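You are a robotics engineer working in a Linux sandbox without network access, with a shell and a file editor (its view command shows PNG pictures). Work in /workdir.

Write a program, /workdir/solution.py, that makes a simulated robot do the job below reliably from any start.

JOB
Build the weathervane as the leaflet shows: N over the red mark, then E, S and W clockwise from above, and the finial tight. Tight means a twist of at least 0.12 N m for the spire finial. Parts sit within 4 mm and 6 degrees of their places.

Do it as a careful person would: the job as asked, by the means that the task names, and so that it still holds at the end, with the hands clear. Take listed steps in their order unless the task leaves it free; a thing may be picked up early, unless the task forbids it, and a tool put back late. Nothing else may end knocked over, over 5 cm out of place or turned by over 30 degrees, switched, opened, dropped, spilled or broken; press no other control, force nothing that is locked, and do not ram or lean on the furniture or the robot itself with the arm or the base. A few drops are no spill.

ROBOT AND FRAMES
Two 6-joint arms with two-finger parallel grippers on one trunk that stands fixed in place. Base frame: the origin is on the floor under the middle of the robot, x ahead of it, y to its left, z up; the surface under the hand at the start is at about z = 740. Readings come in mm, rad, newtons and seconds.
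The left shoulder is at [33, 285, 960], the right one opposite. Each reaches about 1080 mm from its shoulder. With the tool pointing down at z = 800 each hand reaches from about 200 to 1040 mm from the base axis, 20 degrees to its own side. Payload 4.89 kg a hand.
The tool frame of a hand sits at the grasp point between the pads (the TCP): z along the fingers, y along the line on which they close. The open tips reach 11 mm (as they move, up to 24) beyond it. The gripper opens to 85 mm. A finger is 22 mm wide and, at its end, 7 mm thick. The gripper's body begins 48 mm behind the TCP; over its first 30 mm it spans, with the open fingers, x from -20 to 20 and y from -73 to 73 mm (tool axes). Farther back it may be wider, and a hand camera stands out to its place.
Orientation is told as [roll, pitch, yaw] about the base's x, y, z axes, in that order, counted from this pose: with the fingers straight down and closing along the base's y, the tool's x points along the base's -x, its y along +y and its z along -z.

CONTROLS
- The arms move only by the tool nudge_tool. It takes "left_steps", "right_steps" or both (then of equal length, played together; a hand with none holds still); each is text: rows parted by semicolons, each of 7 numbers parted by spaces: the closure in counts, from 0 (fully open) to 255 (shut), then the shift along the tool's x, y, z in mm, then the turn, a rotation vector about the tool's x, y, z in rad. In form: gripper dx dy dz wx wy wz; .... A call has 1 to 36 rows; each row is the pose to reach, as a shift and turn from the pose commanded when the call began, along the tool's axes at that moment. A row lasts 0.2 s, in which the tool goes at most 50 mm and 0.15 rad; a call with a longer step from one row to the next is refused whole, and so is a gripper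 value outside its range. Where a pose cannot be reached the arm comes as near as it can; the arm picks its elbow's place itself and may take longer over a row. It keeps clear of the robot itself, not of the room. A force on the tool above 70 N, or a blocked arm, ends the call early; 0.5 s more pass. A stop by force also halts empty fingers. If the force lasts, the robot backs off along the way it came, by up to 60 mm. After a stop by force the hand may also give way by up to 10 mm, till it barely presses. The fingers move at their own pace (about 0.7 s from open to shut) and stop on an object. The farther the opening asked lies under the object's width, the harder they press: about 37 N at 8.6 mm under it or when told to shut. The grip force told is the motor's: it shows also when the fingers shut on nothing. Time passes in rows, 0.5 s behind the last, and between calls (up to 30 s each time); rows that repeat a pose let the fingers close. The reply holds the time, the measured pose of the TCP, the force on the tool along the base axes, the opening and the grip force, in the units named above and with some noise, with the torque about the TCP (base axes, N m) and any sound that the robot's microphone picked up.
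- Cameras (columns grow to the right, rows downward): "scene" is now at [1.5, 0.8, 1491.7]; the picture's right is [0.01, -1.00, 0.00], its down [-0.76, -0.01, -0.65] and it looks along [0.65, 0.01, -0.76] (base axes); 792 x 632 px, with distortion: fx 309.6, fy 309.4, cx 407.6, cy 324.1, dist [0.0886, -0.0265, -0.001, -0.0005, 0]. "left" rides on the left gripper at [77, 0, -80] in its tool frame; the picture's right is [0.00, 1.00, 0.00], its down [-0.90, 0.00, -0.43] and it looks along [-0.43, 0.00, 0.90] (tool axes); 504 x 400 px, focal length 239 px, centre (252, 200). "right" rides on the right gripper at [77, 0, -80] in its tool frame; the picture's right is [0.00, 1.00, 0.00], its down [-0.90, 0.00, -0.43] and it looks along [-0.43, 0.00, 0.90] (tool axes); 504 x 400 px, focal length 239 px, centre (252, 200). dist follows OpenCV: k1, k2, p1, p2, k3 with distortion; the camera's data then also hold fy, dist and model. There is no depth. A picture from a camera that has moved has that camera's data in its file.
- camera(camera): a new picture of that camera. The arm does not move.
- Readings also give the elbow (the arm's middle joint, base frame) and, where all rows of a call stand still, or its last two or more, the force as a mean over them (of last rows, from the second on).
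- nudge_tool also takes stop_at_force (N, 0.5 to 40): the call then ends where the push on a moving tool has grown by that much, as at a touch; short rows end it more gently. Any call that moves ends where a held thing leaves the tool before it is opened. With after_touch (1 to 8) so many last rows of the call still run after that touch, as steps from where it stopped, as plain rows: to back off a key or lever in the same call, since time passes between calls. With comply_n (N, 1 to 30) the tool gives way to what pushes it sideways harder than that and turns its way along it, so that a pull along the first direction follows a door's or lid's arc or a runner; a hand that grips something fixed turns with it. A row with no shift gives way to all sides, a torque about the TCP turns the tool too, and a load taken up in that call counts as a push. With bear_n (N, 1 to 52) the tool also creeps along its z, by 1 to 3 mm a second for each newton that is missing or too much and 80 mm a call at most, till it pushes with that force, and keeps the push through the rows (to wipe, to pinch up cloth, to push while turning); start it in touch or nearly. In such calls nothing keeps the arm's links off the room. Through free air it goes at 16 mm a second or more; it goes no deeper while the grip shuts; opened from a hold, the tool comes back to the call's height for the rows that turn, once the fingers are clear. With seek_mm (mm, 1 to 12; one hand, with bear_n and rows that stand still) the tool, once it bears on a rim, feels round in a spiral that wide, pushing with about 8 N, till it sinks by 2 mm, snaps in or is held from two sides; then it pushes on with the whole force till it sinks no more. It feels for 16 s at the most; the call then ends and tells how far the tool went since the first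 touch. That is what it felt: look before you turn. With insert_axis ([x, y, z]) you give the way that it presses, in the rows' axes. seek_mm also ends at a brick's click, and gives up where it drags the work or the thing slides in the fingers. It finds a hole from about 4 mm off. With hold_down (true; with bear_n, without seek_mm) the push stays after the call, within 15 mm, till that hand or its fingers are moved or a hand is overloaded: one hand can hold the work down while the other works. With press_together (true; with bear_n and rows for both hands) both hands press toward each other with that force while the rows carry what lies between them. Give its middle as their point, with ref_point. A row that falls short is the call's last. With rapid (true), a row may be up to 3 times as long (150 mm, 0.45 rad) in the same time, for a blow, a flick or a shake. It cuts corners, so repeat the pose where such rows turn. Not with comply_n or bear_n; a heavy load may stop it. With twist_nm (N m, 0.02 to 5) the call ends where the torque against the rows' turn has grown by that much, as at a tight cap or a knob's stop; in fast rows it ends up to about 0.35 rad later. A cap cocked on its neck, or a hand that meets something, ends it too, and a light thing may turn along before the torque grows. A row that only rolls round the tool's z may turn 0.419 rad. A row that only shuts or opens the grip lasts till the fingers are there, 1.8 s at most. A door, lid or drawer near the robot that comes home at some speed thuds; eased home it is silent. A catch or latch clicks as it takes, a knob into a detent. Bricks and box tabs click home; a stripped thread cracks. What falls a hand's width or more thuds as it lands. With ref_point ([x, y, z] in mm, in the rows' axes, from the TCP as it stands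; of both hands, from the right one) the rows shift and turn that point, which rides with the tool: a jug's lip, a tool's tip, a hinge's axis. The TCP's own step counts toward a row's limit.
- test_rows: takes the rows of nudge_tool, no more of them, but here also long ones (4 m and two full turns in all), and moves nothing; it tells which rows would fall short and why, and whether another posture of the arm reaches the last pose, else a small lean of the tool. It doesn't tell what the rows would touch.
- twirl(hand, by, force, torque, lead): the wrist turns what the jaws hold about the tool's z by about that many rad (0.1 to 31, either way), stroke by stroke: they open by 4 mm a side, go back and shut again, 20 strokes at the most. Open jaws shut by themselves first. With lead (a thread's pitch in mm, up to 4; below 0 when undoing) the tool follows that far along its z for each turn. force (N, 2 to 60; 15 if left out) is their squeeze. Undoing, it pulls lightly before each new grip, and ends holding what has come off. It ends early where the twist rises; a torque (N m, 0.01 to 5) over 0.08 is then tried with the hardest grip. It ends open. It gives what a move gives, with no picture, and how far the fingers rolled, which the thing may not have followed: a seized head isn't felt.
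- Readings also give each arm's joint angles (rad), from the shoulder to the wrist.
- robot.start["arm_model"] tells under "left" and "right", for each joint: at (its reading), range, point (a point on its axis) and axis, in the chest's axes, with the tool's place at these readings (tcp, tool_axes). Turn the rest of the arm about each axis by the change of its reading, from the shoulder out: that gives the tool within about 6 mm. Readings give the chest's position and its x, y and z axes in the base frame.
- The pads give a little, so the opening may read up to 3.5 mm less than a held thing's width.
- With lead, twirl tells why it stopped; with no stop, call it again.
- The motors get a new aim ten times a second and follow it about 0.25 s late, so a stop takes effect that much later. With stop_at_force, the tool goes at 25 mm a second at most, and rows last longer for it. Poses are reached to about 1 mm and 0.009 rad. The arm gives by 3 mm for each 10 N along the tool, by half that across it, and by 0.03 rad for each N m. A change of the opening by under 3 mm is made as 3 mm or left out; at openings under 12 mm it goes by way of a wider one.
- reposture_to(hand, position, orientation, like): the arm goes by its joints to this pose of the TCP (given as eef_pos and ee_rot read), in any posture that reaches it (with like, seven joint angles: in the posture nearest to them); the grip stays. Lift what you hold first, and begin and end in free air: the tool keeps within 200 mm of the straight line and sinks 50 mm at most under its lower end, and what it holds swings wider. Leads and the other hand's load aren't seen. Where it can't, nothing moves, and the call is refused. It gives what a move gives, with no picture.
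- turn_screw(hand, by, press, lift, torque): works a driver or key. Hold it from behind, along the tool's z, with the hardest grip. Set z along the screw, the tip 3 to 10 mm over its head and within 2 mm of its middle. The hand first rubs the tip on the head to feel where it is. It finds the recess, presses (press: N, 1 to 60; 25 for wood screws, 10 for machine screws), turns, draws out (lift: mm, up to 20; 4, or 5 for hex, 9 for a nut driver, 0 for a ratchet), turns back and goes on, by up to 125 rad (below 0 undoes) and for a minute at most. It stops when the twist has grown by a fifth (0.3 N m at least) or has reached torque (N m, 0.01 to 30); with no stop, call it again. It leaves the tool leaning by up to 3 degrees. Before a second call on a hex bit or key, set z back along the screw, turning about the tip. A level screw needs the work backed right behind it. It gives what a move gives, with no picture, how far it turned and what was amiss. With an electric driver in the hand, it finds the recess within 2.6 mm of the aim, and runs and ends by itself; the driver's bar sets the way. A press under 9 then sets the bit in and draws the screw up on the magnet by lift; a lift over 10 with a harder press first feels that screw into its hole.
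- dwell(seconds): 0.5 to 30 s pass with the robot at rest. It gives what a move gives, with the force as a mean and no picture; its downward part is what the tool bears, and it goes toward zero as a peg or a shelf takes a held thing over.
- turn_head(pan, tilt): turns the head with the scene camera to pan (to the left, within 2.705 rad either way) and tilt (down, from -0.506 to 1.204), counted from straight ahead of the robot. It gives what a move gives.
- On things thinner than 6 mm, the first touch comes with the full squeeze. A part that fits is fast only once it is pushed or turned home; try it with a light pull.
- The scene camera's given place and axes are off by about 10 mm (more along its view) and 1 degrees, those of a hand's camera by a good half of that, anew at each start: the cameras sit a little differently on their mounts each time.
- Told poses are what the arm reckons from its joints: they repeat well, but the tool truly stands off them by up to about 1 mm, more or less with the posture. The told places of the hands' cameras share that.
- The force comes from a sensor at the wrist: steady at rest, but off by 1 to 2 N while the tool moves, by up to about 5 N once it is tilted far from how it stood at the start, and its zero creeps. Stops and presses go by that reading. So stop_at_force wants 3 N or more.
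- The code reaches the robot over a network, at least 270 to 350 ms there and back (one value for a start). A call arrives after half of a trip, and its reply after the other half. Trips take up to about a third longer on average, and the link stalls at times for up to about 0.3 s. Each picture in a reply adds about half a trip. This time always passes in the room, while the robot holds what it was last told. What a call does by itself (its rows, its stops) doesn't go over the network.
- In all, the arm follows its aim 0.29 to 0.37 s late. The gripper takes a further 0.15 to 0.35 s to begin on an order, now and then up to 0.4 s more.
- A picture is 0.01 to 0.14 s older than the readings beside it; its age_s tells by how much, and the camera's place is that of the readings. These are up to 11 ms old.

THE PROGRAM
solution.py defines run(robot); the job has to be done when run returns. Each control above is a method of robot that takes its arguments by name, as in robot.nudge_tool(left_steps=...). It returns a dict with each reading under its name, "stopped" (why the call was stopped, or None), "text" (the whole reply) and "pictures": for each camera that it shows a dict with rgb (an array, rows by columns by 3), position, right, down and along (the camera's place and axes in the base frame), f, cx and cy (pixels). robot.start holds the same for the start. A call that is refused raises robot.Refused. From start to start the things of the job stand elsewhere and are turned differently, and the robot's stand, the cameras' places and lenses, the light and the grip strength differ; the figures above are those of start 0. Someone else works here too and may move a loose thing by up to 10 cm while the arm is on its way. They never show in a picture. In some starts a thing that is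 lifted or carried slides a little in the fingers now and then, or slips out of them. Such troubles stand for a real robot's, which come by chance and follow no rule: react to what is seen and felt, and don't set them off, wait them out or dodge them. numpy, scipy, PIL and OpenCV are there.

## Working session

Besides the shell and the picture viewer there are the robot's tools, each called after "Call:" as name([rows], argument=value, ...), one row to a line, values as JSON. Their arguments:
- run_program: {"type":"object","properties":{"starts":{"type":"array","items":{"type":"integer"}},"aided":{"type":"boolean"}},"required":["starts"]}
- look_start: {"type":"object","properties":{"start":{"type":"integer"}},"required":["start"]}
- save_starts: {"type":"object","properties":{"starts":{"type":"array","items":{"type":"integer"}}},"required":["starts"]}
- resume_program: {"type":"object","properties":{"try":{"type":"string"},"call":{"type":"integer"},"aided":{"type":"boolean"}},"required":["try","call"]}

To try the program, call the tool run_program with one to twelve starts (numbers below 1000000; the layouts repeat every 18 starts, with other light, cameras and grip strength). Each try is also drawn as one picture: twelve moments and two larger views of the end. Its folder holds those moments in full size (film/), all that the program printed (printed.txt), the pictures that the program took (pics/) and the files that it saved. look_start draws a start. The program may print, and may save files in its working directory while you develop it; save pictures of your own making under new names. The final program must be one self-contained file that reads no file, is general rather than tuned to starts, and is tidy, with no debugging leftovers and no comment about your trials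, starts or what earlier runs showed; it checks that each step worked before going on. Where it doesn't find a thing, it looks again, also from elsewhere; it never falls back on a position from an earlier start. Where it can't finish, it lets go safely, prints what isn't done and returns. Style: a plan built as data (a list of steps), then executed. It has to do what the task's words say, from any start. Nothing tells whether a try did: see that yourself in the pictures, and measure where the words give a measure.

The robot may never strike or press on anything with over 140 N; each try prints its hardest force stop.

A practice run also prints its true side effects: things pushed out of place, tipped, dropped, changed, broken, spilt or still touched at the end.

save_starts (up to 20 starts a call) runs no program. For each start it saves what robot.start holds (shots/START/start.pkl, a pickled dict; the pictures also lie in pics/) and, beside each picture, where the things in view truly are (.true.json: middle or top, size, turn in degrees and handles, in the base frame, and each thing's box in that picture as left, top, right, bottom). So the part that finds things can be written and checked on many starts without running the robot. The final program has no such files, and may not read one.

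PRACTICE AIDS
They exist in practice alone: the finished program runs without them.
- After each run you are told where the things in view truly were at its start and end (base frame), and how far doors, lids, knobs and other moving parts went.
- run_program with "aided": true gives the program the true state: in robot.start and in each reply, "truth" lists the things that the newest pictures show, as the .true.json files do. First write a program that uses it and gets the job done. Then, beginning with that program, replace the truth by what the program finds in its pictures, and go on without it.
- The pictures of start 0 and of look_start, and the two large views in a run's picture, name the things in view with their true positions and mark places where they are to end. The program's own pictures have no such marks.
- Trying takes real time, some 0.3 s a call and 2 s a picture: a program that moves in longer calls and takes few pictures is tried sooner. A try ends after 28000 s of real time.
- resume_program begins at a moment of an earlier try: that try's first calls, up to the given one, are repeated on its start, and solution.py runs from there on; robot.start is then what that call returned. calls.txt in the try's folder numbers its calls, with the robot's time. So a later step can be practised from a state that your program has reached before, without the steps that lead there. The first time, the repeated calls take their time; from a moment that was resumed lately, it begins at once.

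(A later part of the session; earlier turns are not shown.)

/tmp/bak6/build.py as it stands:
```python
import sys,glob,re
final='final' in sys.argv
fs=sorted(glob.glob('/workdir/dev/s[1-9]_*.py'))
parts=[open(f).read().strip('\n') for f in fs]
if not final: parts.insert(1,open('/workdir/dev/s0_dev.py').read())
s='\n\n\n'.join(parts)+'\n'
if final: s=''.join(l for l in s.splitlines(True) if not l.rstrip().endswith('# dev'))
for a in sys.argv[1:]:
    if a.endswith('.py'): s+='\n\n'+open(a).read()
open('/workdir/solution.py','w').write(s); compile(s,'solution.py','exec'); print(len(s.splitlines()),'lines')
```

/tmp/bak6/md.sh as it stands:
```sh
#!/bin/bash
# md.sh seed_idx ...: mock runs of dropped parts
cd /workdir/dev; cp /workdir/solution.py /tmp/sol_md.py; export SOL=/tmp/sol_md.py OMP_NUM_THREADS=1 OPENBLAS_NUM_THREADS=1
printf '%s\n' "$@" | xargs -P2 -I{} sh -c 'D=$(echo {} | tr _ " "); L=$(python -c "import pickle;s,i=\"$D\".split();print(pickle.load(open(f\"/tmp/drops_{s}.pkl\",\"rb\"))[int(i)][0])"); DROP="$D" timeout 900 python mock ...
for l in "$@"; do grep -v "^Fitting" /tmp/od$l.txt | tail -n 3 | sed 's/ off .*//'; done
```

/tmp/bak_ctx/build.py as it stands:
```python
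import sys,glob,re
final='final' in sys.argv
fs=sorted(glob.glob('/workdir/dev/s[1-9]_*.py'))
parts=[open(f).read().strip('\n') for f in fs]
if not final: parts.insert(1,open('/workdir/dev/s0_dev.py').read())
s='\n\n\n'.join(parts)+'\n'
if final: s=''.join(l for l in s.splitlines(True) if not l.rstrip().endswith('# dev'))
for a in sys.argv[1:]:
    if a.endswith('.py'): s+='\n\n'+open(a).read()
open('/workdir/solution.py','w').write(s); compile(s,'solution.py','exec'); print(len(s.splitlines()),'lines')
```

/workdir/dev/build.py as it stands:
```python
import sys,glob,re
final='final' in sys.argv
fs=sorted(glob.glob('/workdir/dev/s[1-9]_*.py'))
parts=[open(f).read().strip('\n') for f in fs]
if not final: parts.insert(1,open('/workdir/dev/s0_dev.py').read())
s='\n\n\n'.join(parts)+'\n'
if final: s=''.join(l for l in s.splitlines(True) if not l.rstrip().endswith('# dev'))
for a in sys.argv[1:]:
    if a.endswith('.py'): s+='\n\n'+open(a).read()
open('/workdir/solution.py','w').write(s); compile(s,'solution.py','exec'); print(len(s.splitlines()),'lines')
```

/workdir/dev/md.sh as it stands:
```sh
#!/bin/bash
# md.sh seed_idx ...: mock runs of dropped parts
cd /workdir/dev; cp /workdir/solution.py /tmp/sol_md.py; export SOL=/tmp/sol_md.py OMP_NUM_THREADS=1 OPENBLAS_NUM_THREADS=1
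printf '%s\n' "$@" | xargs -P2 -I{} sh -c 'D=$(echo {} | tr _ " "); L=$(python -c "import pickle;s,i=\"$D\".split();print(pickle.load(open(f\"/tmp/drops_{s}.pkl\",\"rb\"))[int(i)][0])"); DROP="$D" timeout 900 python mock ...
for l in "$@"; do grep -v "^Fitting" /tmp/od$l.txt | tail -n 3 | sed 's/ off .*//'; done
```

```bash
cd /workdir/dev; cp final_v3.py ../solution.py; grep -v "check 0\.[5-9]" ../runs/045*/log.txt | sed 's/  */ /g' | cut -c1-150
```

```text
[-1] weight E [ 2.6 -3. 3. ]
[0] load 1 0.71 [-0. 0.2 0.1 0.1 -0.1 -0. ]
[0] held E@[806.3 62.8 874.4]
[0] hub rise [('12.4', '0.64'), ('12.8', '0.62'), ('13.1', '0.62')]
[0] left stop row 2: the force [ 0. 0.2 -0.2] [-1.5 1.1 -0.4]
[8] update 2 0.80 [0.9 2.4] E@[806.5 62.3 862.9]
[8] letter [23 82 61 11]
[10] update 2 0.76 [1.6 3.4] E@[806.5 62.4 862.8]
[10] letter [23 83 61 11]
[10] move E left 31.37 [11.6 -0. 27.4] 12 slant 12
[11] before 0.78 [0.6 0.4]
[11] final [0.1 0.2] E@[806.5 62.6 862.8]
[11] gap 12.00 [-0.4 0.3 -0.1 -0.1 -0.1 0. ] [-1. 0.6 0.4]
[11] weight E [0.7 0.1 1.2]
[12] load 1 0.67 [-0.5 0.7 -0.1 0.3 -0.3 0.6]
[12] held E@[806.8 62.2 878.5]
[12] hub rise [('1.0', '0.38'), ('1.1', '0.35'), ('14.9', '0.09')]
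[12] weight E [ 0.5 -0.1 0.7]
[13] load 1 0.70 [-0.3 0.7 -0.4 0.3 -0.4 0.7]
[13] held E@[806.8 62.2 908.8]
[13] hub rise [('0.7', '0.72'), ('22.0', '0.08'), ('44.9', '0.00')]
[13] put direct [0. 0.]
[14] load 1 0.76 [-0.4 0.7 -0.2 0.2 -0.2 0.6]
[14] held E@[828.2 62.5 894. ]
[14] update 1 0.74 [0.8 0. ] foot@[821.5 34.6 740. ]
[14] hub hub@[821.3 34.6 842. ]
[14] spare 128.86
[14] lower False [ 0.6 -1. 4.8] [ 0.6 -0.7 0.6]
[16] update 2 0.77 [1.3 3.4] E@[806.1 62.4 863.2]
[16] letter [24 83 61 11]
[18] update 2 0.78 [0.6 2.5] N@[793.1 19.7 862.6]
[18] letter [89 24 18 42]
[18] move N right 30.74 [11.6 -0. 27.4] 12 slant 12
[19] before 0.65 [1.7 0.4]
[19] final [0.6 0.8] N@[792.9 20.1 863. ]
[19] gap 12.00 [ 0.1 -0.8 0.4 -0.1 0.1 -0.1] [0.1 0.6 0.4]
[19] weight N [ 0.4 -0.7 0.9]
[20] load 1 0.53 [-0.4 -1.1 -1.1 -0.6 1. -0.8]
[20] held N@[793.7 19.8 879.8]
[20] hub rise [('1.0', '0.35'), ('1.4', '0.35'), ('15.2', '0.03')]
[20] weight N [0. 0.1 1.4]
[21] load 1 0.61 [-0.4 -1. -1. -0.6 1. -0.8]
[21] held N@[793.8 19.6 909.7]
[21] hub rise [('1.0', '0.78'), ('23.0', '0.10'), ('45.0', '0.00')]
[21] put direct [0. 0.]
[22] load 1 0.52 [-0.4 -1. -1. -0.6 1. -0.8]
[22] held N@[796. 39.6 893.7]
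[22] update 1 0.92 [0.9 0. ] foot@[821.5 35.4 740. ]
[22] hub hub@[821.9 35.4 842.1]
[22] spare 117.09
[22] right stop row 7: the force [ -5.2 -0.6 -20.3] [-0.1 0.3 1.2]
[22] lower True [-1. 1.3 1.7] [ 0.5 0. 18.5]
[22] right stop row 6: the force [ -5.4 -0.6 -22.2] [0.5 0.5 1.7]
[22] lower True [-0.4 1.5 2.2] [ 0.3 -0.1 18.4]
[22] MISS
[22] weight N [0.3 0.1 1.1]
[23] load 1 0.58 [-0.4 -1. -1. -0.5 0.9 -0.7]
[23] held N@[794.5 19. 894.9]
[23] hub rise [('0.6', '0.68'), ('1.0', '0.66'), ('13.3', '0.14')]
[23] weight N [-0.1 -0.1 0.4]
[24] load 1 0.55 [-0.4 -1. -1. -0.5 0.9 -0.7]
[24] held N@[794.6 19. 891.5]
[24] hub rise [('0.8', '0.61'), ('1.0', '0.57'), ('9.6', '0.15')]
[26] load 2 0.53 [-0.1 0. 0.7 0. -1.9 0.2]
[26] shown N@[548.1 -49.5 974.8]
[26] put direct [0. 0.]
[27] load 1 0.58 [ 0.1 -0. 0.1 -0. 0. 0.1]
[27] held N@[795.6 40.5 893.3]
[27] update 1 0.94 [0.3 0. ] foot@[821.6 35.7 740. ]
[27] hub hub@[822.1 35.6 842.1]
[27] spare 107.12
[27] lower False [-0.9 0.2 6.7] [-0.5 0.4 1.7]
[29] update 2 0.85 [1.6 1.6] N@[793.7 19.5 863.6]
[29] letter [84 27 22 39]
```

```bash
cd /workdir/dev; mkdir -p bak9; cp s*.py bak9/; python build.py; ./md.sh 1_0 2_5 2_30 2_14 2>&1 | grep -E "^(DONE|FAIL|Stopped|[0-9]+ calls|Trace|.*Error)"; grep -h "hub rise" /tmp/od1_0.txt /tmp/od2_5.txt /tmp/od2_30.txt | head -5
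```

```text
2154 lines
DONE 1 0 W
8 calls 62 rows 346 pics 20 74s
DONE 2 5 W
9 calls 59 rows 314 pics 20 101s
DONE 2 30 S
16 calls 63 rows 418 pics 24 36s
DONE 2 14 ring
15 calls 82 rows 538 pics 42 148s
```

Call:
run_program(starts=[135,139,146,160,143,100])

```text
start 135: the program ran to its end; ended at 1164 s after 446 calls; force stops 0; side effects: none; picture: runs/046_start135/film.png
truly, at the start (base frame, mm): weathervane foot middle [536.0, -70.0, 850.0], turned 172.0 degrees; large globe middle [619.0, 354.0, 784.0], turned 142.0 degrees; compass hub middle [553.0, 164.0, 753.0], turned -97.0 degrees; small globe middle [917.0, 248.0, 758.0], turned 100.0 degrees; nylon bearing ring middle [740.0, 275.0, 774.0], turned -90.0 degrees; wind arrow middle [825.0, 286.0, 793.0], turned -90.0 degrees; north arm middle [832.0, -327.0, 789.0], turned -91.0 degrees; east arm middle [685.0, -197.0, 789.0], turned -91.0 degrees; south arm middle [682.0, -323.0, 789.0], turned -91.0 degrees; west arm middle [835.0, -203.0, 789.0], turned -91.0 degrees; spire finial middle [612.0, -444.0, 762.0], turned 87.0 degrees; globe board middle [730.0, 268.0, 766.0], turned -90.0 degrees; letter board middle [759.0, -258.0, 758.0], turned -91.0 degrees; weathervane leaflet middle [1011.0, -281.0, 873.0], turned -93.0 degrees
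truly, at the end (base frame, mm): weathervane foot middle [536.0, -70.0, 850.0], turned 172.0 degrees; large globe middle [535.0, -70.0, 816.0], turned 122.0 degrees; compass hub middle [536.0, -70.0, 855.0], turned -98.0 degrees; small globe middle [536.0, -70.0, 886.0], turned 43.0 degrees; nylon bearing ring middle [535.0, -70.0, 910.0], turned -106.0 degrees; wind arrow middle [541.0, -71.0, 937.0], turned 172.0 degrees; north arm middle [467.0, -60.0, 876.0], turned 172.0 degrees; east arm middle [546.0, -2.0, 876.0], turned 82.0 degrees; south arm middle [604.0, -80.0, 876.0], turned -8.0 degrees; west arm middle [526.0, -140.0, 876.0], turned -98.0 degrees; spire finial middle [536.0, -70.0, 972.0], turned 142.0 degrees
Fitting the N: the part left the fingers
Fitting the ring: the part left the fingers
The weathervane is built and its finial is tight.

start 139: the program ran to its end; ended at 1179 s after 423 calls; force stops 0; side effects: none; picture: runs/046_start139/film.png
truly, at the start (base frame, mm): weathervane foot middle [462.0, -49.0, 850.0], turned 2.0 degrees; large globe middle [783.0, -76.0, 766.0], turned 71.0 degrees; compass hub middle [743.0, 90.0, 767.0], turned -107.0 degrees; small globe middle [669.0, -17.0, 758.0], turned -88.0 degrees; nylon bearing ring middle [770.0, 211.0, 774.0], turned -106.0 degrees; wind arrow middle [855.0, 198.0, 793.0], turned -106.0 degrees; north arm middle [712.0, -450.0, 789.0], turned -93.0 degrees; east arm middle [568.0, -317.0, 789.0], turned -93.0 degrees; south arm middle [562.0, -442.0, 789.0], turned -93.0 degrees; west arm middle [718.0, -326.0, 789.0], turned -93.0 degrees; spire finial middle [578.0, -122.0, 762.0], turned -89.0 degrees; letter board middle [640.0, -379.0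, 758.0], turned -93.0 degrees; globe board middle [758.0, 207.0, 766.0], turned -106.0 degrees; weathervane leaflet middle [909.0, -384.0, 873.0], turned -96.0 degrees
truly, at the end (base frame, mm): weathervane foot middle [462.0, -49.0, 850.0], turned 2.0 degrees; large globe middle [462.0, -50.0, 816.0], turned 165.0 degrees; compass hub middle [463.0, -49.0, 855.0], turned -179.0 degrees; small globe middle [462.0, -49.0, 886.0], turned -132.0 degrees; nylon bearing ring middle [463.0, -49.0, 910.0], turned -162.0 degrees; wind arrow middle [457.0, -49.0, 937.0], turned 2.0 degrees; north arm middle [532.0, -48.0, 876.0], turned 1.0 degrees; east arm middle [464.0, -118.0, 876.0], turned -89.0 degrees; south arm middle [393.0, -51.0, 876.0], turned -179.0 degrees; west arm middle [461.0, 21.0, 876.0], turned 91.0 degrees; spire finial middle [462.0, -49.0, 972.0], turned -126.0 degrees
Fitting the large globe: the part left the fingers
The weathervane is built and its finial is tight.

start 146: the program ran to its end; ended at 1003 s after 370 calls; force stops 0; side effects: none; picture: runs/046_start146/film.png
truly, at the start (base frame, mm): weathervane foot middle [821.0, 35.0, 850.0], turned -152.0 degrees; large globe middle [524.0, 49.0, 766.0], turned -110.0 degrees; compass hub middle [837.0, 228.0, 762.0], turned -95.0 degrees; small globe middle [862.0, 326.0, 758.0], turned -102.0 degrees; nylon bearing ring middle [691.0, 291.0, 774.0], turned -95.0 degrees; wind arrow middle [777.0, 295.0, 793.0], turned -95.0 degrees; north arm middle [692.0, -345.0, 789.0], turned -73.0 degrees; east arm middle [512.0, -267.0, 789.0], turned -73.0 degrees; south arm middle [548.0, -388.0, 789.0], turned -73.0 degrees; west arm middle [656.0, -226.0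, 789.0], turned -73.0 degrees; spire finial middle [632.0, -21.0, 762.0], turned 126.0 degrees; globe board middle [680.0, 285.0, 766.0], turned -95.0 degrees; letter board middle [601.0, -302.0, 758.0], turned -73.0 degrees; weathervane leaflet middle [938.0, -379.0, 873.0], turned -91.0 degrees
truly, at the end (base frame, mm): weathervane foot middle [821.0, 35.0, 850.0], turned -152.0 degrees; large globe middle [822.0, 35.0, 816.0], turned -114.0 degrees; compass hub middle [821.0, 35.0, 855.0], turned -152.0 degrees; small globe middle [821.0, 35.0, 886.0], turned -123.0 degrees; nylon bearing ring middle [821.0, 35.0, 910.0], turned -95.0 degrees; wind arrow middle [826.0, 37.0, 937.0], turned -152.0 degrees; north arm middle [760.0, 2.0, 876.0], turned -152.0 degrees; east arm middle [789.0, 95.0, 876.0], turned 118.0 degrees; south arm middle [883.0, 67.0, 876.0], turned 28.0 degrees; west arm middle [855.0, -27.0, 876.0], turned -62.0 degrees; spire finial middle [821.0, 35.0, 972.0], turned 143.0 degrees
The weathervane is built and its finial is tight.

start 160: the program ran to its end; ended at 1075 s after 404 calls; force stops 0; side effects: none; picture: runs/046_start160/film.png
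truly, at the start (base frame, mm): weathervane foot middle [552.0, 130.0, 850.0], turned -44.0 degrees; large globe middle [961.0, 156.0, 766.0], turned -167.0 degrees; compass hub middle [689.0, 358.0, 771.0], turned -130.0 degrees; small globe middle [704.0, 82.0, 758.0], turned 80.0 degrees; nylon bearing ring middle [810.0, 387.0, 774.0], turned -84.0 degrees; wind arrow middle [893.0, 406.0, 793.0], turned -84.0 degrees; north arm middle [848.0, -198.0, 789.0], turned -87.0 degrees; east arm middle [693.0, -79.0, 789.0], turned -87.0 degrees; south arm middle [698.0, -205.0, 789.0], turned -87.0 degrees; west arm middle [843.0, -74.0, 789.0], turned -87.0 degrees; spire finial middle [684.0, -369.0, 762.0], turned 49.0 degrees; letter board middle [770.0, -134.0, 758.0], turned -87.0 degrees; globe board middle [801.0, 379.0, 766.0], turned -84.0 degrees
truly, at the end (base frame, mm): weathervane foot middle [552.0, 130.0, 850.0], turned -44.0 degrees; large globe middle [552.0, 130.0, 816.0], turned 165.0 degrees; compass hub middle [552.0, 130.0, 855.0], turned -44.0 degrees; small globe middle [552.0, 130.0, 886.0], turned -169.0 degrees; nylon bearing ring middle [552.0, 130.0, 910.0], turned -132.0 degrees; wind arrow middle [548.0, 133.0, 937.0], turned -44.0 degrees; north arm middle [602.0, 82.0, 876.0], turned -44.0 degrees; east arm middle [505.0, 80.0, 876.0], turned -134.0 degrees; south arm middle [502.0, 178.0, 876.0], turned 136.0 degrees; west arm middle [601.0, 181.0, 876.0], turned 46.0 degrees; spire finial middle [552.0, 130.0, 972.0], turned 91.0 degrees
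Fitting the finial: the part left the fingers
The weathervane is built and its finial is tight.

start 143: the program ran to its end; ended at 1071 s after 399 calls; force stops 0; side effects: none; picture: runs/046_start143/film.png
truly, at the start (base frame, mm): weathervane foot middle [846.0, 30.0, 850.0], turned 97.0 degrees; large globe middle [738.0, 336.0, 784.0], turned 118.0 degrees; compass hub middle [476.0, 77.0, 753.0], turned -162.0 degrees; small globe middle [649.0, 367.0, 758.0], turned 47.0 degrees; nylon bearing ring middle [776.0, 282.0, 774.0], turned -73.0 degrees; wind arrow middle [855.0, 316.0, 793.0], turned -73.0 degrees; north arm middle [681.0, -238.0, 789.0], turned -57.0 degrees; east arm middle [487.0, -215.0, 789.0], turned -57.0 degrees; south arm middle [555.0, -320.0, 789.0], turned -57.0 degrees; west arm middle [613.0, -134.0, 789.0], turned -57.0 degrees; spire finial middle [574.0, 37.0, 762.0], turned -92.0 degrees; globe board middle [769.0, 272.0, 766.0], turned -73.0 degrees; weathervane leaflet middle [875.0, -367.0, 873.0], turned -87.0 degrees; letter board middle [581.0, -222.0, 758.0], turned -57.0 degrees
truly, at the end (base frame, mm): weathervane foot middle [846.0, 30.0, 850.0], turned 97.0 degrees; large globe middle [846.0, 30.0, 816.0], turned 113.0 degrees; compass hub middle [846.0, 30.0, 855.0], turned -84.0 degrees; small globe middle [846.0, 30.0, 886.0], turned 80.0 degrees; nylon bearing ring middle [846.0, 30.0, 910.0], turned -68.0 degrees; wind arrow middle [846.0, 25.0, 937.0], turned 97.0 degrees; north arm middle [839.0, 99.0, 876.0], turned 96.0 degrees; east arm middle [914.0, 37.0, 876.0], turned 6.0 degrees; south arm middle [853.0, -39.0, 876.0], turned -84.0 degrees; west arm middle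 [776.0, 23.0, 876.0], turned -174.0 degrees; spire finial middle [846.0, 30.0, 972.0], turned -88.0 degrees
The weathervane is built and its finial is tight.

start 100: the program ran to its end; ended at 1058 s after 393 calls; force stops 0; side effects: none; picture: runs/046_start100/film.png
truly, at the start (base frame, mm): weathervane foot middle [754.0, 2.0, 850.0], turned 97.0 degrees; large globe middle [582.0, 68.0, 766.0], turned 174.0 degrees; compass hub middle [818.0, 185.0, 753.0], turned -106.0 degrees; small globe middle [492.0, -38.0, 758.0], turned -48.0 degrees; nylon bearing ring middle [659.0, 240.0, 774.0], turned -93.0 degrees; wind arrow middle [745.0, 246.0, 793.0], turned -93.0 degrees; north arm middle [609.0, -288.0, 789.0], turned -66.0 degrees; east arm middle [420.0, -235.0, 789.0], turned -66.0 degrees; south arm middle [472.0, -349.0, 789.0], turned -66.0 degrees; west arm middle [558.0, -175.0, 789.0], turned -66.0 degrees; spire finial middle [621.0, -56.0, 762.0], turned -34.0 degrees; globe board middle [649.0, 233.0, 766.0], turned -93.0 degrees; weathervane leaflet middle [894.0, -312.0, 873.0], turned -94.0 degrees; letter board middle [513.0, -257.0, 758.0], turned -66.0 degrees
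truly, at the end (base frame, mm): weathervane foot middle [754.0, 2.0, 850.0], turned 97.0 degrees; large globe middle [754.0, 2.0, 816.0], turned 158.0 degrees; compass hub middle [754.0, 2.0, 855.0], turned -173.0 degrees; small globe middle [754.0, 2.0, 886.0], turned -29.0 degrees; nylon bearing ring middle [754.0, 2.0, 910.0], turned -98.0 degrees; wind arrow middle [754.0, -3.0, 937.0], turned 97.0 degrees; north arm middle [746.0, 71.0, 876.0], turned 97.0 degrees; east arm middle [822.0, 10.0, 876.0], turned 7.0 degrees; south arm middle [762.0, -67.0, 876.0], turned -83.0 degrees; west arm middle [684.0, -6.0, 876.0], turned -173.0 degrees; spire finial middle [754.0, 2.0, 972.0], turned -80.0 degrees
The weathervane is built and its finial is tight.
```

```bash
cd /workdir/dev; cp final_v3.py ../solution.py; python digest.py 046 | cut -c1-140
```

```text
== 046_start100 210
   [5] find ['foot'] [0.4] ['foot@[758.1 -0.9 739.8]']
   [17] find ['N', 'E', 'S', 'W'] [0.4 0.4 0.5 0.5] ['W@[ 541.8 -140.4 776.2]', 'S@[ 456.8 -315.5 777.6]', 'N@[ 593. -253.8 777.2]', 'E@[ 40
   [28] put STOPOVER [420. 440. 740.] 0 0 [0. 0.]
   [76] load 1 0.39 [-0.1 0. 0.1 0. 0.1 -0. ]
   [90] lower True [0.7 0.1 0.5] [0.3 0.4 5.8]
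== 046_start135 244
   [35] right LOST 0.00 [ 691.2 -272. 933.7] stopped in row 14 (right hand): the held thing left the tool; the commanded pose is now the mea
   [35] TROUBLE the part left the fingers
   [85] left LOST 0.00 [603.4 33.2 964.4] stopped in row 9 (left hand): the held thing left the tool; the commanded pose is now the measured
   [85] TROUBLE the part left the fingers
   [95] load 1 0.15 [ 0.2 -0. 0.4 -0. -0.8 -0. ]
   [96] load 1 0.33 [ 0.2 -0.1 0.9 -0. -0.5 0. ]
   [110] lower True [-0.3 0.7 0.5] [0.1 0.2 7. ]
== 046_start139 227
   [5] find ['leaflet'] [0.4] ['leaflet@[ 910.4 -389.6 740. ]']
   [20] right LOST 44.50 [778.8 -77. 814.8] stopped in row 4 (right hand): the held thing left the tool; the commanded pose is now the measu
   [20] TROUBLE the part left the fingers
   [70] shown W@[532.4 -68.7 970.4]
   [85] load 1 0.20 [-0.1 -0. -0.5 -0. 0.1 0. ]
   [99] lower True [0.1 0. 0.7] [0.3 0.2 6.9]
== 046_start143 214
   [5] find ['foot'] [0.4] ['foot@[844.6 39.1 740.1]']
   [17] find ['leaflet'] [0.4] ['leaflet@[ 874.7 -370.4 740.3]']
   [47] load hidden
   [91] lower True [-0.3 -0.2 1.1] [ 0.1 -0.7 7.2]
== 046_start146 194
   [5] find ['foot'] [0.2] ['foot@[816.4 26.2 739.8]']
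   [5] find ['leaflet'] [0.4] ['leaflet@[ 931.9 -374.8 739.9]']
   [42] load 1 0.41 [ 0.1 0.3 0.3 0. -1.4 -0.1]
   [50] load hidden
   [70] load 1 0.26 [-0.1 0. 0.2 0. 0.2 -0. ]
   [71] load 1 0.27 [-0.1 0. 0.2 -0. 0.1 0. ]
   [85] lower True [-1. 0. 1.4] [-0.3 -0.2 6.7]
== 046_start160 209
   [5] find ['foot'] [0.4] ['foot@[554.7 134.1 739.8]']
   [71] load 1 0.34 [-0.1 -0. -0.1 0. 0.3 0. ]
   [84] right LOST 0.00 [ 628.2 -147. 899.1] stopped in row 6 (right hand): the held thing left the tool; the commanded pose is now the meas
   [84] TROUBLE the part left the fingers
   [95] lower True [-0.1 -0.3 0.5] [ 0.3 -0.6 7. ]
```

```bash
cd /workdir/dev; python build.py final; awk 'length>120' ../solution.py; cp ../solution.py final_v4.py; python build.py
```

```text
2093 lines
2154 lines
```

Call:
run_program(starts=[163,164,165,166,168,169,171,172,174,176,177,178])

```text
start 163: the program ran to its end; ended at 1059 s after 374 calls; force stops 0; side effects: none; picture: runs/047_start163/film.png
truly, at the start (base frame, mm): weathervane foot middle [557.0, -97.0, 850.0], turned 180.0 degrees; large globe middle [528.0, 195.0, 767.0], turned 35.0 degrees; compass hub middle [664.0, 364.0, 767.0], turned 81.0 degrees; small globe middle [636.0, 79.0, 758.0], turned 71.0 degrees; nylon bearing ring middle [698.0, 253.0, 774.0], turned -97.0 degrees; wind arrow middle [784.0, 252.0, 793.0], turned -97.0 degrees; north arm middle [708.0, -411.0, 789.0], turned -92.0 degrees; east arm middle [564.0, -280.0, 789.0], turned -92.0 degrees; south arm middle [558.0, -405.0, 789.0], turned -92.0 degrees; west arm middle [713.0, -288.0, 789.0], turned -92.0 degrees; spire finial middle [708.0, 43.0, 762.0], turned 33.0 degrees; letter board middle [636.0, -341.0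, 758.0], turned -92.0 degrees; weathervane leaflet middle [896.0, -252.0, 873.0], turned -88.0 degrees; globe board middle [687.0, 246.0, 766.0], turned -97.0 degrees
truly, at the end (base frame, mm): weathervane foot middle [558.0, -97.0, 850.0], turned 180.0 degrees; large globe middle [558.0, -97.0, 816.0], turned 26.0 degrees; compass hub middle [558.0, -96.0, 855.0], turned -2.0 degrees; small globe middle [558.0, -97.0, 886.0], turned 48.0 degrees; nylon bearing ring middle [557.0, -96.0, 910.0], turned -110.0 degrees; wind arrow middle [563.0, -97.0, 937.0], turned 180.0 degrees; north arm middle [488.0, -94.0, 876.0], turned 178.0 degrees; east arm middle [560.0, -28.0, 876.0], turned 88.0 degrees; south arm middle [627.0, -99.0, 876.0], turned -2.0 degrees; west arm middle [555.0, -167.0, 876.0], turned -92.0 degrees; spire finial middle [558.0, -97.0, 972.0], turned 26.0 degrees
The weathervane is built and its finial is tight.

start 164: the program ran to its end; ended at 1010 s after 369 calls; force stops 0; side effects: none; picture: runs/047_start164/film.png
truly, at the start (base frame, mm): weathervane foot middle [821.0, 35.0, 850.0], turned -152.0 degrees; large globe middle [524.0, 49.0, 766.0], turned -110.0 degrees; compass hub middle [837.0, 228.0, 762.0], turned -95.0 degrees; small globe middle [862.0, 326.0, 758.0], turned -102.0 degrees; nylon bearing ring middle [691.0, 291.0, 774.0], turned -95.0 degrees; wind arrow middle [777.0, 295.0, 793.0], turned -95.0 degrees; north arm middle [692.0, -345.0, 789.0], turned -73.0 degrees; east arm middle [512.0, -267.0, 789.0], turned -73.0 degrees; south arm middle [548.0, -388.0, 789.0], turned -73.0 degrees; west arm middle [656.0, -226.0, 789.0], turned -73.0 degrees; spire finial middle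 [632.0, -21.0, 762.0], turned 126.0 degrees; letter board middle [601.0, -302.0, 758.0], turned -73.0 degrees; globe board middle [680.0, 285.0, 766.0], turned -95.0 degrees
truly, at the end (base frame, mm): weathervane foot middle [821.0, 35.0, 850.0], turned -152.0 degrees; large globe middle [821.0, 34.0, 816.0], turned -126.0 degrees; compass hub middle [821.0, 35.0, 855.0], turned -154.0 degrees; small globe middle [822.0, 35.0, 886.0], turned -115.0 degrees; nylon bearing ring middle [821.0, 35.0, 910.0], turned -99.0 degrees; wind arrow middle [826.0, 37.0, 937.0], turned -152.0 degrees; north arm middle [759.0, 4.0, 876.0], turned -154.0 degrees; east arm middle [791.0, 96.0, 876.0], turned 116.0 degrees; south arm middle [883.0, 65.0, 876.0], turned 26.0 degrees; west arm middle [853.0, -29.0, 876.0], turned -64.0 degrees; spire finial middle [821.0, 35.0, 972.0], turned 142.0 degrees
The weathervane is built and its finial is tight.

start 165: the program ran to its end; ended at 1376 s after 535 calls; force stops 0; side effects: none; picture: runs/047_start165/film.png
truly, at the start (base frame, mm): weathervane foot middle [835.0, 34.0, 850.0], turned -29.0 degrees; large globe middle [623.0, 202.0, 766.0], turned -61.0 degrees; compass hub middle [786.0, 405.0, 771.0], turned -73.0 degrees; small globe middle [976.0, 107.0, 758.0], turned 31.0 degrees; nylon bearing ring middle [896.0, 366.0, 774.0], turned -83.0 degrees; wind arrow middle [979.0, 387.0, 793.0], turned -83.0 degrees; north arm middle [883.0, -293.0, 789.0], turned -92.0 degrees; east arm middle [737.0, -162.0, 789.0], turned -92.0 degrees; south arm middle [733.0, -288.0, 789.0], turned -92.0 degrees; west arm middle [887.0, -170.0, 789.0], turned -92.0 degrees; spire finial middle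 [731.0, 210.0, 762.0], turned -107.0 degrees; letter board middle [810.0, -223.0, 758.0], turned -92.0 degrees; globe board middle [887.0, 358.0, 766.0], turned -83.0 degrees
truly, at the end (base frame, mm): weathervane foot middle [835.0, 34.0, 850.0], turned -29.0 degrees; large globe middle [835.0, 34.0, 816.0], turned -73.0 degrees; compass hub middle [835.0, 34.0, 855.0], turned -120.0 degrees; small globe middle [835.0, 33.0, 886.0], turned -44.0 degrees; nylon bearing ring middle [836.0, 34.0, 910.0], turned -119.0 degrees; wind arrow middle [831.0, 36.0, 937.0], turned -29.0 degrees; north arm middle [896.0, -1.0, 876.0], turned -30.0 degrees; east arm middle [801.0, -26.0, 876.0], turned -120.0 degrees; south arm middle [775.0, 68.0, 876.0], turned 150.0 degrees; west arm middle [870.0, 95.0, 876.0], turned 60.0 degrees; spire finial middle [835.0, 34.0, 972.0], turned -120.0 degrees
Fitting the small globe: the part left the fingers
The weathervane is built and its finial is tight.

start 166: the program ran to its end; ended at 1141 s after 399 calls; force stops 0; side effects: none; picture: runs/047_start166/film.png
truly, at the start (base frame, mm): weathervane foot middle [587.0, 67.0, 850.0], turned -55.0 degrees; large globe middle [641.0, 254.0, 784.0], turned 118.0 degrees; compass hub middle [793.0, 126.0, 753.0], turned -159.0 degrees; small globe middle [864.0, 372.0, 758.0], turned 26.0 degrees; nylon bearing ring middle [720.0, 331.0, 774.0], turned -98.0 degrees; wind arrow middle [806.0, 330.0, 793.0], turned -98.0 degrees; north arm middle [655.0, -371.0, 789.0], turned -120.0 degrees; east arm middle [588.0, -187.0, 789.0], turned -120.0 degrees; south arm middle [525.0, -296.0, 789.0], turned -120.0 degrees; west arm middle [717.0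, -264.0, 789.0], turned -120.0 degrees; spire finial middle [447.0, 142.0, 762.0], turned 118.0 degrees; globe board middle [709.0, 325.0, 766.0], turned -98.0 degrees; letter board middle [623.0, -275.0, 758.0], turned -120.0 degrees
truly, at the end (base frame, mm): weathervane foot middle [587.0, 67.0, 850.0], turned -55.0 degrees; large globe middle [587.0, 67.0, 816.0], turned 92.0 degrees; compass hub middle [587.0, 67.0, 855.0], turned -145.0 degrees; small globe middle [587.0, 67.0, 886.0], turned -33.0 degrees; nylon bearing ring middle [587.0, 67.0, 910.0], turned -138.0 degrees; wind arrow middle [584.0, 71.0, 937.0], turned -55.0 degrees; north arm middle [626.0, 10.0, 876.0], turned -55.0 degrees; east arm middle [530.0, 28.0, 876.0], turned -145.0 degrees; south arm middle [547.0, 124.0, 876.0], turned 125.0 degrees; west arm middle [645.0, 107.0, 876.0], turned 35.0 degrees; spire finial middle [587.0, 67.0, 972.0], turned 141.0 degrees
The weathervane is built and its finial is tight.

start 168: the program ran to its end; ended at 1256 s after 488 calls; force stops 0; side effects: none; picture: runs/047_start168/film.png
truly, at the start (base frame, mm): weathervane foot middle [829.0, -1.0, 850.0], turned -110.0 degrees; large globe middle [890.0, 277.0, 767.0], turned -123.0 degrees; compass hub middle [577.0, 34.0, 753.0], turned -128.0 degrees; small globe middle [749.0, 167.0, 776.0], turned -175.0 degrees; nylon bearing ring middle [722.0, 231.0, 774.0], turned -93.0 degrees; wind arrow middle [808.0, 237.0, 793.0], turned -93.0 degrees; north arm middle [735.0, -301.0, 789.0], turned -80.0 degrees; east arm middle [566.0, -203.0, 789.0], turned -80.0 degrees; south arm middle [587.0, -326.0, 789.0], turned -80.0 degrees; west arm middle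 [714.0, -179.0, 789.0], turned -80.0 degrees; spire finial middle [487.0, 82.0, 762.0], turned 12.0 degrees; globe board middle [712.0, 224.0, 766.0], turned -93.0 degrees; letter board middle [650.0, -247.0, 758.0], turned -80.0 degrees; weathervane leaflet middle [947.0, -422.0, 873.0], turned -90.0 degrees
truly, at the end (base frame, mm): weathervane foot middle [829.0, -2.0, 850.0], turned -110.0 degrees; large globe middle [829.0, -2.0, 816.0], turned -35.0 degrees; compass hub middle [829.0, -2.0, 855.0], turned -110.0 degrees; small globe middle [829.0, -1.0, 886.0], turned 96.0 degrees; nylon bearing ring middle [829.0, -2.0, 910.0], turned -123.0 degrees; wind arrow middle [831.0, 3.0, 937.0], turned -110.0 degrees; north arm middle [806.0, -67.0, 876.0], turned -110.0 degrees; east arm middle [765.0, 21.0, 876.0], turned 160.0 degrees; south arm middle [852.0, 64.0, 876.0], turned 70.0 degrees; west arm middle [896.0, -25.0, 876.0], turned -20.0 degrees; spire finial middle [829.0, -2.0, 972.0], turned 23.0 degrees
The weathervane is built and its finial is tight.

start 169: the program ran to its end; ended at 1251 s after 476 calls; force stops 0; side effects: none; picture: runs/047_start169/film.png
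truly, at the start (base frame, mm): weathervane foot middle [846.0, -99.0, 850.0], turned 173.0 degrees; large globe middle [640.0, -103.0, 766.0], turned 54.0 degrees; compass hub middle [732.0, 89.0, 753.0], turned 129.0 degrees; small globe middle [956.0, 74.0, 758.0], turned 87.0 degrees; nylon bearing ring middle [887.0, 193.0, 774.0], turned -73.0 degrees; wind arrow middle [965.0, 228.0, 793.0], turned -73.0 degrees; north arm middle [764.0, -499.0, 789.0], turned -118.0 degrees; east arm middle [690.0, -318.0, 789.0], turned -118.0 degrees; south arm middle [631.0, -429.0, 789.0], turned -118.0 degrees; west arm middle [822.0, -390.0, 789.0], turned -118.0 degrees; spire finial middle [638.0, 130.0, 762.0], turned 101.0 degrees; letter board middle [729.0, -405.0, 758.0], turned -118.0 degrees
truly, at the end (base frame, mm): weathervane foot middle [846.0, -99.0, 850.0], turned 173.0 degrees; large globe middle [846.0, -98.0, 816.0], turned 52.0 degrees; compass hub middle [846.0, -99.0, 855.0], turned 82.0 degrees; small globe middle [847.0, -99.0, 886.0], turned 111.0 degrees; nylon bearing ring middle [846.0, -98.0, 910.0], turned -101.0 degrees; wind arrow middle [852.0, -99.0, 937.0], turned 172.0 degrees; north arm middle [778.0, -89.0, 876.0], turned 172.0 degrees; east arm middle [856.0, -31.0, 876.0], turned 82.0 degrees; west arm middle [837.0, -169.0, 876.0], turned -98.0 degrees; spire finial middle [846.0, -99.0, 972.0], turned 79.0 degrees
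Fitting the hub: the hub is not where it was
Fitting the arrow: the part left the fingers
Fitting the arrow: the arrow has moved
The weathervane is built and its finial is tight.

start 171: the program ran to its end; ended at 1019 s after 372 calls; force stops 0; side effects: none; picture: runs/047_start171/film.png
truly, at the start (base frame, mm): weathervane foot middle [536.0, -70.0, 850.0], turned 172.0 degrees; large globe middle [619.0, 354.0, 784.0], turned 142.0 degrees; compass hub middle [553.0, 164.0, 753.0], turned -97.0 degrees; small globe middle [917.0, 248.0, 758.0], turned 100.0 degrees; nylon bearing ring middle [740.0, 275.0, 774.0], turned -90.0 degrees; wind arrow middle [825.0, 285.0, 793.0], turned -90.0 degrees; north arm middle [832.0, -327.0, 789.0], turned -92.0 degrees; east arm middle [685.0, -198.0, 789.0], turned -92.0 degrees; south arm middle [682.0, -323.0, 789.0], turned -92.0 degrees; west arm middle [835.0, -203.0, 789.0], turned -92.0 degrees; spire finial middle [612.0, -444.0, 762.0], turned 87.0 degrees; letter board middle [759.0, -258.0, 758.0], turned -92.0 degrees; globe board middle [730.0, 268.0, 766.0], turned -90.0 degrees
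truly, at the end (base frame, mm): weathervane foot middle [536.0, -70.0, 850.0], turned 172.0 degrees; large globe middle [535.0, -70.0, 816.0], turned 119.0 degrees; compass hub middle [536.0, -70.0, 855.0], turned -98.0 degrees; small globe middle [535.0, -70.0, 886.0], turned 40.0 degrees; nylon bearing ring middle [536.0, -70.0, 910.0], turned -107.0 degrees; wind arrow middle [541.0, -71.0, 937.0], turned 172.0 degrees; north arm middle [467.0, -61.0, 876.0], turned 172.0 degrees; east arm middle [545.0, -2.0, 876.0], turned 82.0 degrees; south arm middle [604.0, -80.0, 876.0], turned -8.0 degrees; west arm middle [526.0, -140.0, 876.0], turned -98.0 degrees; spire finial middle [536.0, -70.0, 972.0], turned 145.0 degrees
The weathervane is built and its finial is tight.

start 172: the program ran to its end; ended at 1175 s after 420 calls; force stops 0; side effects: none; picture: runs/047_start172/film.png
truly, at the start (base frame, mm): weathervane foot middle [754.0, 2.0, 850.0], turned 97.0 degrees; large globe middle [582.0, 68.0, 766.0], turned 174.0 degrees; compass hub middle [818.0, 185.0, 753.0], turned -106.0 degrees; small globe middle [492.0, -38.0, 758.0], turned -48.0 degrees; nylon bearing ring middle [659.0, 240.0, 774.0], turned -93.0 degrees; wind arrow middle [745.0, 246.0, 793.0], turned -93.0 degrees; north arm middle [609.0, -288.0, 789.0], turned -66.0 degrees; east arm middle [420.0, -235.0, 789.0], turned -66.0 degrees; south arm middle [472.0, -349.0, 789.0], turned -66.0 degrees; west arm middle [558.0, -175.0, 789.0], turned -66.0 degrees; spire finial middle [621.0, -56.0, 762.0], turned -34.0 degrees; letter board middle [513.0, -257.0, 758.0], turned -66.0 degrees; weathervane leaflet middle [894.0, -312.0, 873.0], turned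 -94.0 degrees; globe board middle [649.0, 233.0, 766.0], turned -93.0 degrees
truly, at the end (base frame, mm): weathervane foot middle [754.0, 2.0, 850.0], turned 97.0 degrees; large globe middle [754.0, 2.0, 816.0], turned 153.0 degrees; compass hub middle [754.0, 2.0, 855.0], turned -173.0 degrees; small globe middle [754.0, 2.0, 886.0], turned -30.0 degrees; nylon bearing ring middle [754.0, 2.0, 910.0], turned -106.0 degrees; wind arrow middle [754.0, -3.0, 937.0], turned 97.0 degrees; north arm middle [746.0, 71.0, 876.0], turned 97.0 degrees; east arm middle [822.0, 10.0, 876.0], turned 7.0 degrees; south arm middle [762.0, -67.0, 876.0], turned -83.0 degrees; west arm middle [684.0, -6.0, 876.0], turned -173.0 degrees; spire finial middle [754.0, 2.0, 972.0], turned -72.0 degrees
The weathervane is built and its finial is tight.

start 174: the program ran to its end; ended at 1042 s after 367 calls; force stops 0; side effects: none; picture: runs/047_start174/film.png
truly, at the start (base frame, mm): weathervane foot middle [689.0, 57.0, 850.0], turned 8.0 degrees; large globe middle [441.0, -24.0, 766.0], turned -150.0 degrees; compass hub middle [415.0, 266.0, 753.0], turned -139.0 degrees; small globe middle [497.0, 486.0, 776.0], turned 45.0 degrees; nylon bearing ring middle [592.0, 402.0, 774.0], turned -96.0 degrees; wind arrow middle [677.0, 404.0, 793.0], turned -96.0 degrees; north arm middle [728.0, -261.0, 789.0], turned -80.0 degrees; east arm middle [559.0, -163.0, 789.0], turned -80.0 degrees; south arm middle [581.0, -287.0, 789.0], turned -80.0 degrees; west arm middle [707.0, -139.0, 789.0], turned -80.0 degrees; spire finial middle [571.0, 236.0, 762.0], turned -119.0 degrees; letter board middle [643.0, -208.0, 758.0], turned -80.0 degrees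; globe board middle [581.0, 396.0, 766.0], turned -96.0 degrees; weathervane leaflet middle [912.0, -206.0, 873.0], turned -97.0 degrees
truly, at the end (base frame, mm): weathervane foot middle [689.0, 57.0, 850.0], turned 8.0 degrees; large globe middle [689.0, 57.0, 816.0], turned -114.0 degrees; compass hub middle [689.0, 57.0, 855.0], turned -175.0 degrees; small globe middle [689.0, 57.0, 886.0], turned 52.0 degrees; nylon bearing ring middle [689.0, 57.0, 910.0], turned -131.0 degrees; wind arrow middle [683.0, 56.0, 937.0], turned 8.0 degrees; north arm middle [758.0, 63.0, 876.0], turned 5.0 degrees; east arm middle [695.0, -12.0, 876.0], turned -85.0 degrees; south arm middle [620.0, 50.0, 876.0], turned -175.0 degrees; west arm middle [682.0, 127.0, 876.0], turned 95.0 degrees; spire finial middle [689.0, 57.0, 972.0], turned -137.0 degrees
The weathervane is built and its finial is tight.

start 176: the program ran to its end; ended at 1074 s after 396 calls; force stops 0; side effects: none; picture: runs/047_start176/film.png
truly, at the start (base frame, mm): weathervane foot middle [718.0, -81.0, 850.0], turned -75.0 degrees; large globe middle [571.0, -48.0, 766.0], turned 56.0 degrees; compass hub middle [569.0, 345.0, 765.0], turned 10.0 degrees; small globe middle [920.0, 180.0, 758.0], turned 157.0 degrees; nylon bearing ring middle [722.0, 278.0, 774.0], turned -71.0 degrees; wind arrow middle [798.0, 316.0, 793.0], turned -71.0 degrees; north arm middle [713.0, -367.0, 789.0], turned -56.0 degrees; east arm middle [518.0, -345.0, 789.0], turned -56.0 degrees; south arm middle [588.0, -450.0, 789.0], turned -56.0 degrees; west arm middle [644.0, -264.0, 789.0], turned -56.0 degrees; spire finial middle [665.0, 93.0, 762.0], turned -47.0 degrees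; letter board middle [613.0, -352.0, 758.0], turned -56.0 degrees; globe board middle [715.0, 268.0, 766.0], turned -71.0 degrees
truly, at the end (base frame, mm): weathervane foot middle [718.0, -81.0, 850.0], turned -75.0 degrees; large globe middle [718.0, -81.0, 816.0], turned 53.0 degrees; compass hub middle [718.0, -81.0, 855.0], turned -166.0 degrees; small globe middle [718.0, -81.0, 886.0], turned 128.0 degrees; nylon bearing ring middle [718.0, -81.0, 910.0], turned -104.0 degrees; wind arrow middle [716.0, -76.0, 937.0], turned -74.0 degrees; north arm middle [735.0, -148.0, 876.0], turned -76.0 degrees; east arm middle [651.0, -98.0, 876.0], turned -166.0 degrees; south arm middle [701.0, -14.0, 876.0], turned 104.0 degrees; west arm middle [786.0, -63.0, 876.0], turned 14.0 degrees; spire finial middle [718.0, -81.0, 972.0], turned -15.0 degrees
Fitting the finial: the finial has moved
The weathervane is built and its finial is tight.

start 177: the program ran to its end; ended at 1111 s after 396 calls; force stops 0; side effects: none; picture: runs/047_start177/film.png
truly, at the start (base frame, mm): weathervane foot middle [655.0, 97.0, 850.0], turned 180.0 degrees; large globe middle [518.0, 42.0, 766.0], turned -14.0 degrees; compass hub middle [590.0, 350.0, 753.0], turned -118.0 degrees; small globe middle [751.0, -47.0, 758.0], turned -142.0 degrees; nylon bearing ring middle [772.0, 338.0, 774.0], turned -102.0 degrees; wind arrow middle [857.0, 330.0, 793.0], turned -102.0 degrees; north arm middle [775.0, -362.0, 789.0], turned -106.0 degrees; east arm middle [665.0, -200.0, 789.0], turned -106.0 degrees; south arm middle [630.0, -320.0, 789.0], turned -106.0 degrees; west arm middle [809.0, -243.0, 789.0], turned -106.0 degrees; spire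 finial middle [647.0, -41.0, 762.0], turned 56.0 degrees; letter board middle [721.0, -276.0, 758.0], turned -106.0 degrees; globe board middle [760.0, 333.0, 766.0], turned -102.0 degrees; weathervane leaflet middle [1030.0, -136.0, 873.0], turned -98.0 degrees
truly, at the end (base frame, mm): weathervane foot middle [655.0, 97.0, 850.0], turned 180.0 degrees; large globe middle [655.0, 98.0, 816.0], turned 19.0 degrees; compass hub middle [655.0, 97.0, 855.0], turned -90.0 degrees; small globe middle [655.0, 97.0, 886.0], turned -145.0 degrees; nylon bearing ring middle [655.0, 97.0, 910.0], turned -129.0 degrees; wind arrow middle [660.0, 97.0, 937.0], turned 179.0 degrees; north arm middle [586.0, 98.0, 876.0], turned 180.0 degrees; east arm middle [655.0, 166.0, 876.0], turned 90.0 degrees; south arm middle [724.0, 97.0, 876.0], turned 0.0 degrees; west arm middle [655.0, 27.0, 876.0], turned -90.0 degrees; spire finial middle [655.0, 97.0, 972.0], turned 35.0 degrees
The weathervane is built and its finial is tight.

start 178: the program ran to its end; ended at 1002 s after 373 calls; force stops 0; side effects: none; picture: runs/047_start178/film.png
truly, at the start (base frame, mm): weathervane foot middle [552.0, 130.0, 850.0], turned -44.0 degrees; large globe middle [961.0, 156.0, 766.0], turned -167.0 degrees; compass hub middle [689.0, 358.0, 771.0], turned -130.0 degrees; small globe middle [704.0, 82.0, 758.0], turned 80.0 degrees; nylon bearing ring middle [810.0, 387.0, 774.0], turned -84.0 degrees; wind arrow middle [893.0, 406.0, 793.0], turned -84.0 degrees; north arm middle [848.0, -198.0, 789.0], turned -87.0 degrees; east arm middle [693.0, -79.0, 789.0], turned -87.0 degrees; south arm middle [698.0, -205.0, 789.0], turned -87.0 degrees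; west arm middle [843.0, -74.0, 789.0], turned -87.0 degrees; spire finial middle [684.0, -369.0, 762.0], turned 49.0 degrees; globe board middle [801.0, 379.0, 766.0], turned -84.0 degrees; letter board middle [770.0, -134.0, 758.0], turned -87.0 degrees
truly, at the end (base frame, mm): weathervane foot middle [552.0, 130.0, 850.0], turned -44.0 degrees; large globe middle [552.0, 130.0, 816.0], turned -178.0 degrees; compass hub middle [552.0, 130.0, 855.0], turned -44.0 degrees; small globe middle [552.0, 130.0, 886.0], turned -167.0 degrees; nylon bearing ring middle [552.0, 130.0, 910.0], turned -94.0 degrees; wind arrow middle [548.0, 133.0, 937.0], turned -43.0 degrees; north arm middle [602.0, 81.0, 876.0], turned -44.0 degrees; east arm middle [504.0, 80.0, 876.0], turned -134.0 degrees; south arm middle [503.0, 178.0, 876.0], turned 136.0 degrees; west arm middle [601.0, 180.0, 876.0], turned 46.0 degrees; spire finial middle [552.0, 130.0, 972.0], turned 86.0 degrees
The weathervane is built and its finial is tight.
```

```bash
cd /workdir/dev; cp final_v4.py ../solution.py; python digest.py 047 | grep -v "find \['\(foot\|leaflet\)\|lower True .* [67]\.[0-9]*\]$\|lower True .* [67]\. *\]$\|load 1 0\.[2-4]\|load hidden" | cut -c1-120
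```

```text
== 047_start163 195
== 047_start164 196
== 047_start165 289
   [58] shown W@[529.9 -71.1 970.6]
   [67] left LOST 26.80 [974.2 221.4 829. ] stopped in row 4 (left hand): the held thing left the tool; the commanded po
   [67] TROUBLE the part left the fingers
   [73] find ['small globe'] [0.3] ['small globe@[976.4 225.4 755.4]']
   [84] put STOPOVER [580. 40. 740.] 0 0 [0. 0.]
   [87] load 2 0.25 [-3.9 -0.6 2.8 0. 0.5 -0.5]
   [87] shown arrow@[543.6 53.3 967.2]
   [87] put STOPOVER [580. 40. 740.] 0 0 [0. 0.]
   [90] update 2 0.31 [5.1 6.3] arrow@[575.2 38.6 738.9]
   [98] before 0.40 [0.7 1.3]
   [99] put STOPOVER [580. 300. 740.] 0 0 [0. 0.]
   [112] load 1 0.16 [-0.1 0. 0.5 -0. 0.3 0. ]
   [120] shown arrow@[539.1 61.6 971.8]
   [121] put STOPOVER [ 0. 0. 176.] 90 0 [0. 0.]
== 047_start166 210
   [65] put STOPOVER [420. 400. 740.] 0 0 [0. 0.]
== 047_start168 296
   [27] lower True [-0.2 -0.4 2.2] [ 0.2 0.4 171.1]
   [27] lower True [ 0.2 -0.3 2. ] [ 0. 0.2 171.1]
   [27] MISS
   [30] shown large globe@[544.2 56.5 969. ]
   [31] lower True [0.5 0.7 2. ] [ 0.2 0.4 171.2]
   [31] lower True [1.3 0.6 2. ] [ 0. 0.5 171.2]
   [31] MISS
   [33] lower True [ 1.1 -0.2 1.8] [ 0.3 -0.4 170.8]
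   [33] lower True [ 1.3 -0.1 2. ] [ 0.1 -0.3 170.8]
   [33] MISS
   [35] lower True [0. 0.3 2.1] [ 0.1 -0.2 171. ]
   [35] lower True [0.7 0.5 2.9] [ -0.3 -0.1 170.9]
   [35] MISS
   [38] shown large globe@[543.9 57.1 971. ]
   [39] lower True [0.3 0.1 1.6] [ 0.6 -0.6 171.1]
   [39] lower True [0.1 0. 2.4] [ 0.2 -0.5 171. ]
   [39] MISS
   [41] lower True [0.7 0.2 2.6] [ 0.5 0.5 170.8]
   [41] lower True [1. 0. 2.8] [ 0.2 0.6 170.8]
   [41] MISS
   [42] put STOPOVER [440. 400. 740.] 0 0 [0. 0.]
   [45] update 2 0.39 [1.9 2.2] large globe@[439. 401.3 740.9]
== 047_start169 261
   [26] update 2 0.00 [0.9 1.4] hub@[732.5 89.1 741.1]
   [28] update 2 0.00 [0.3 0.8] hub@[732. 88.9 740.3]
   [28] TROUBLE the hub is not where it was
   [75] put STOPOVER [560. 340. 740.] 0 0 [0. 0.]
   [76] left LOST 0.00 [558.2 240.6 875.1] stopped in row 4 (left hand): the held thing left the tool; the commanded pos
   [76] TROUBLE the part left the fingers
   [102] before 0.00 [7. 5.3]
   [102] TROUBLE the arrow has moved
   [112] slid 0.42 [ 1.5 0.4 15.3 0. -11.3 -0.2]
   [114] load 2 0.08 [-3.3 -0.1 -3.1 -0. -1.3 0.1]
   [114] slid 0.38 [ 10.1 -0.1 -12.6 -0.1 -19.8 0.1]
   [114] shown arrow@[529.5 106.2 951.7]
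   [115] HANDOVER [475.9 10.2 928.1] arrow@[475.9 10.2 928.1]
== 047_start171 195
== 047_start172 223
   [17] find ['E'] [0.3] []
   [31] put STOPOVER [420. 440. 740.] 0 0 [0. 0.]
   [39] shown hub@[546. 54.1 970.1]
   [42] shown hub@[546.9 51.5 969.5]
   [43] update 1 0.34 [0.1 0. ] foot@[752.7 2.1 740. ]
   [72] shown W@[548.3 -51. 966.7]
== 047_start174 199
== 047_start176 205
   [79] shown arrow@[540.9 60.6 972.7]
   [85] before 0.00 [0.2 0.4]
   [85] TROUBLE the finial has moved
   [91] check 0.00 finial@[664.8 93.3 740. ]
   [96] lower True [-0.1 -0.3 1.6] [ 0. -0.1 5.5]
== 047_start177 207
   [84] put STOPOVER [ 480. -120. 740.] 0 0 [0. 0.]
== 047_start178 193
   [70] load 1 0.19 [-0.2 -0. -0.1 -0. 0.2 -0. ]
   [71] load 1 0.09 [-0.1 -0. -0. 0. 0.1 -0. ]
```

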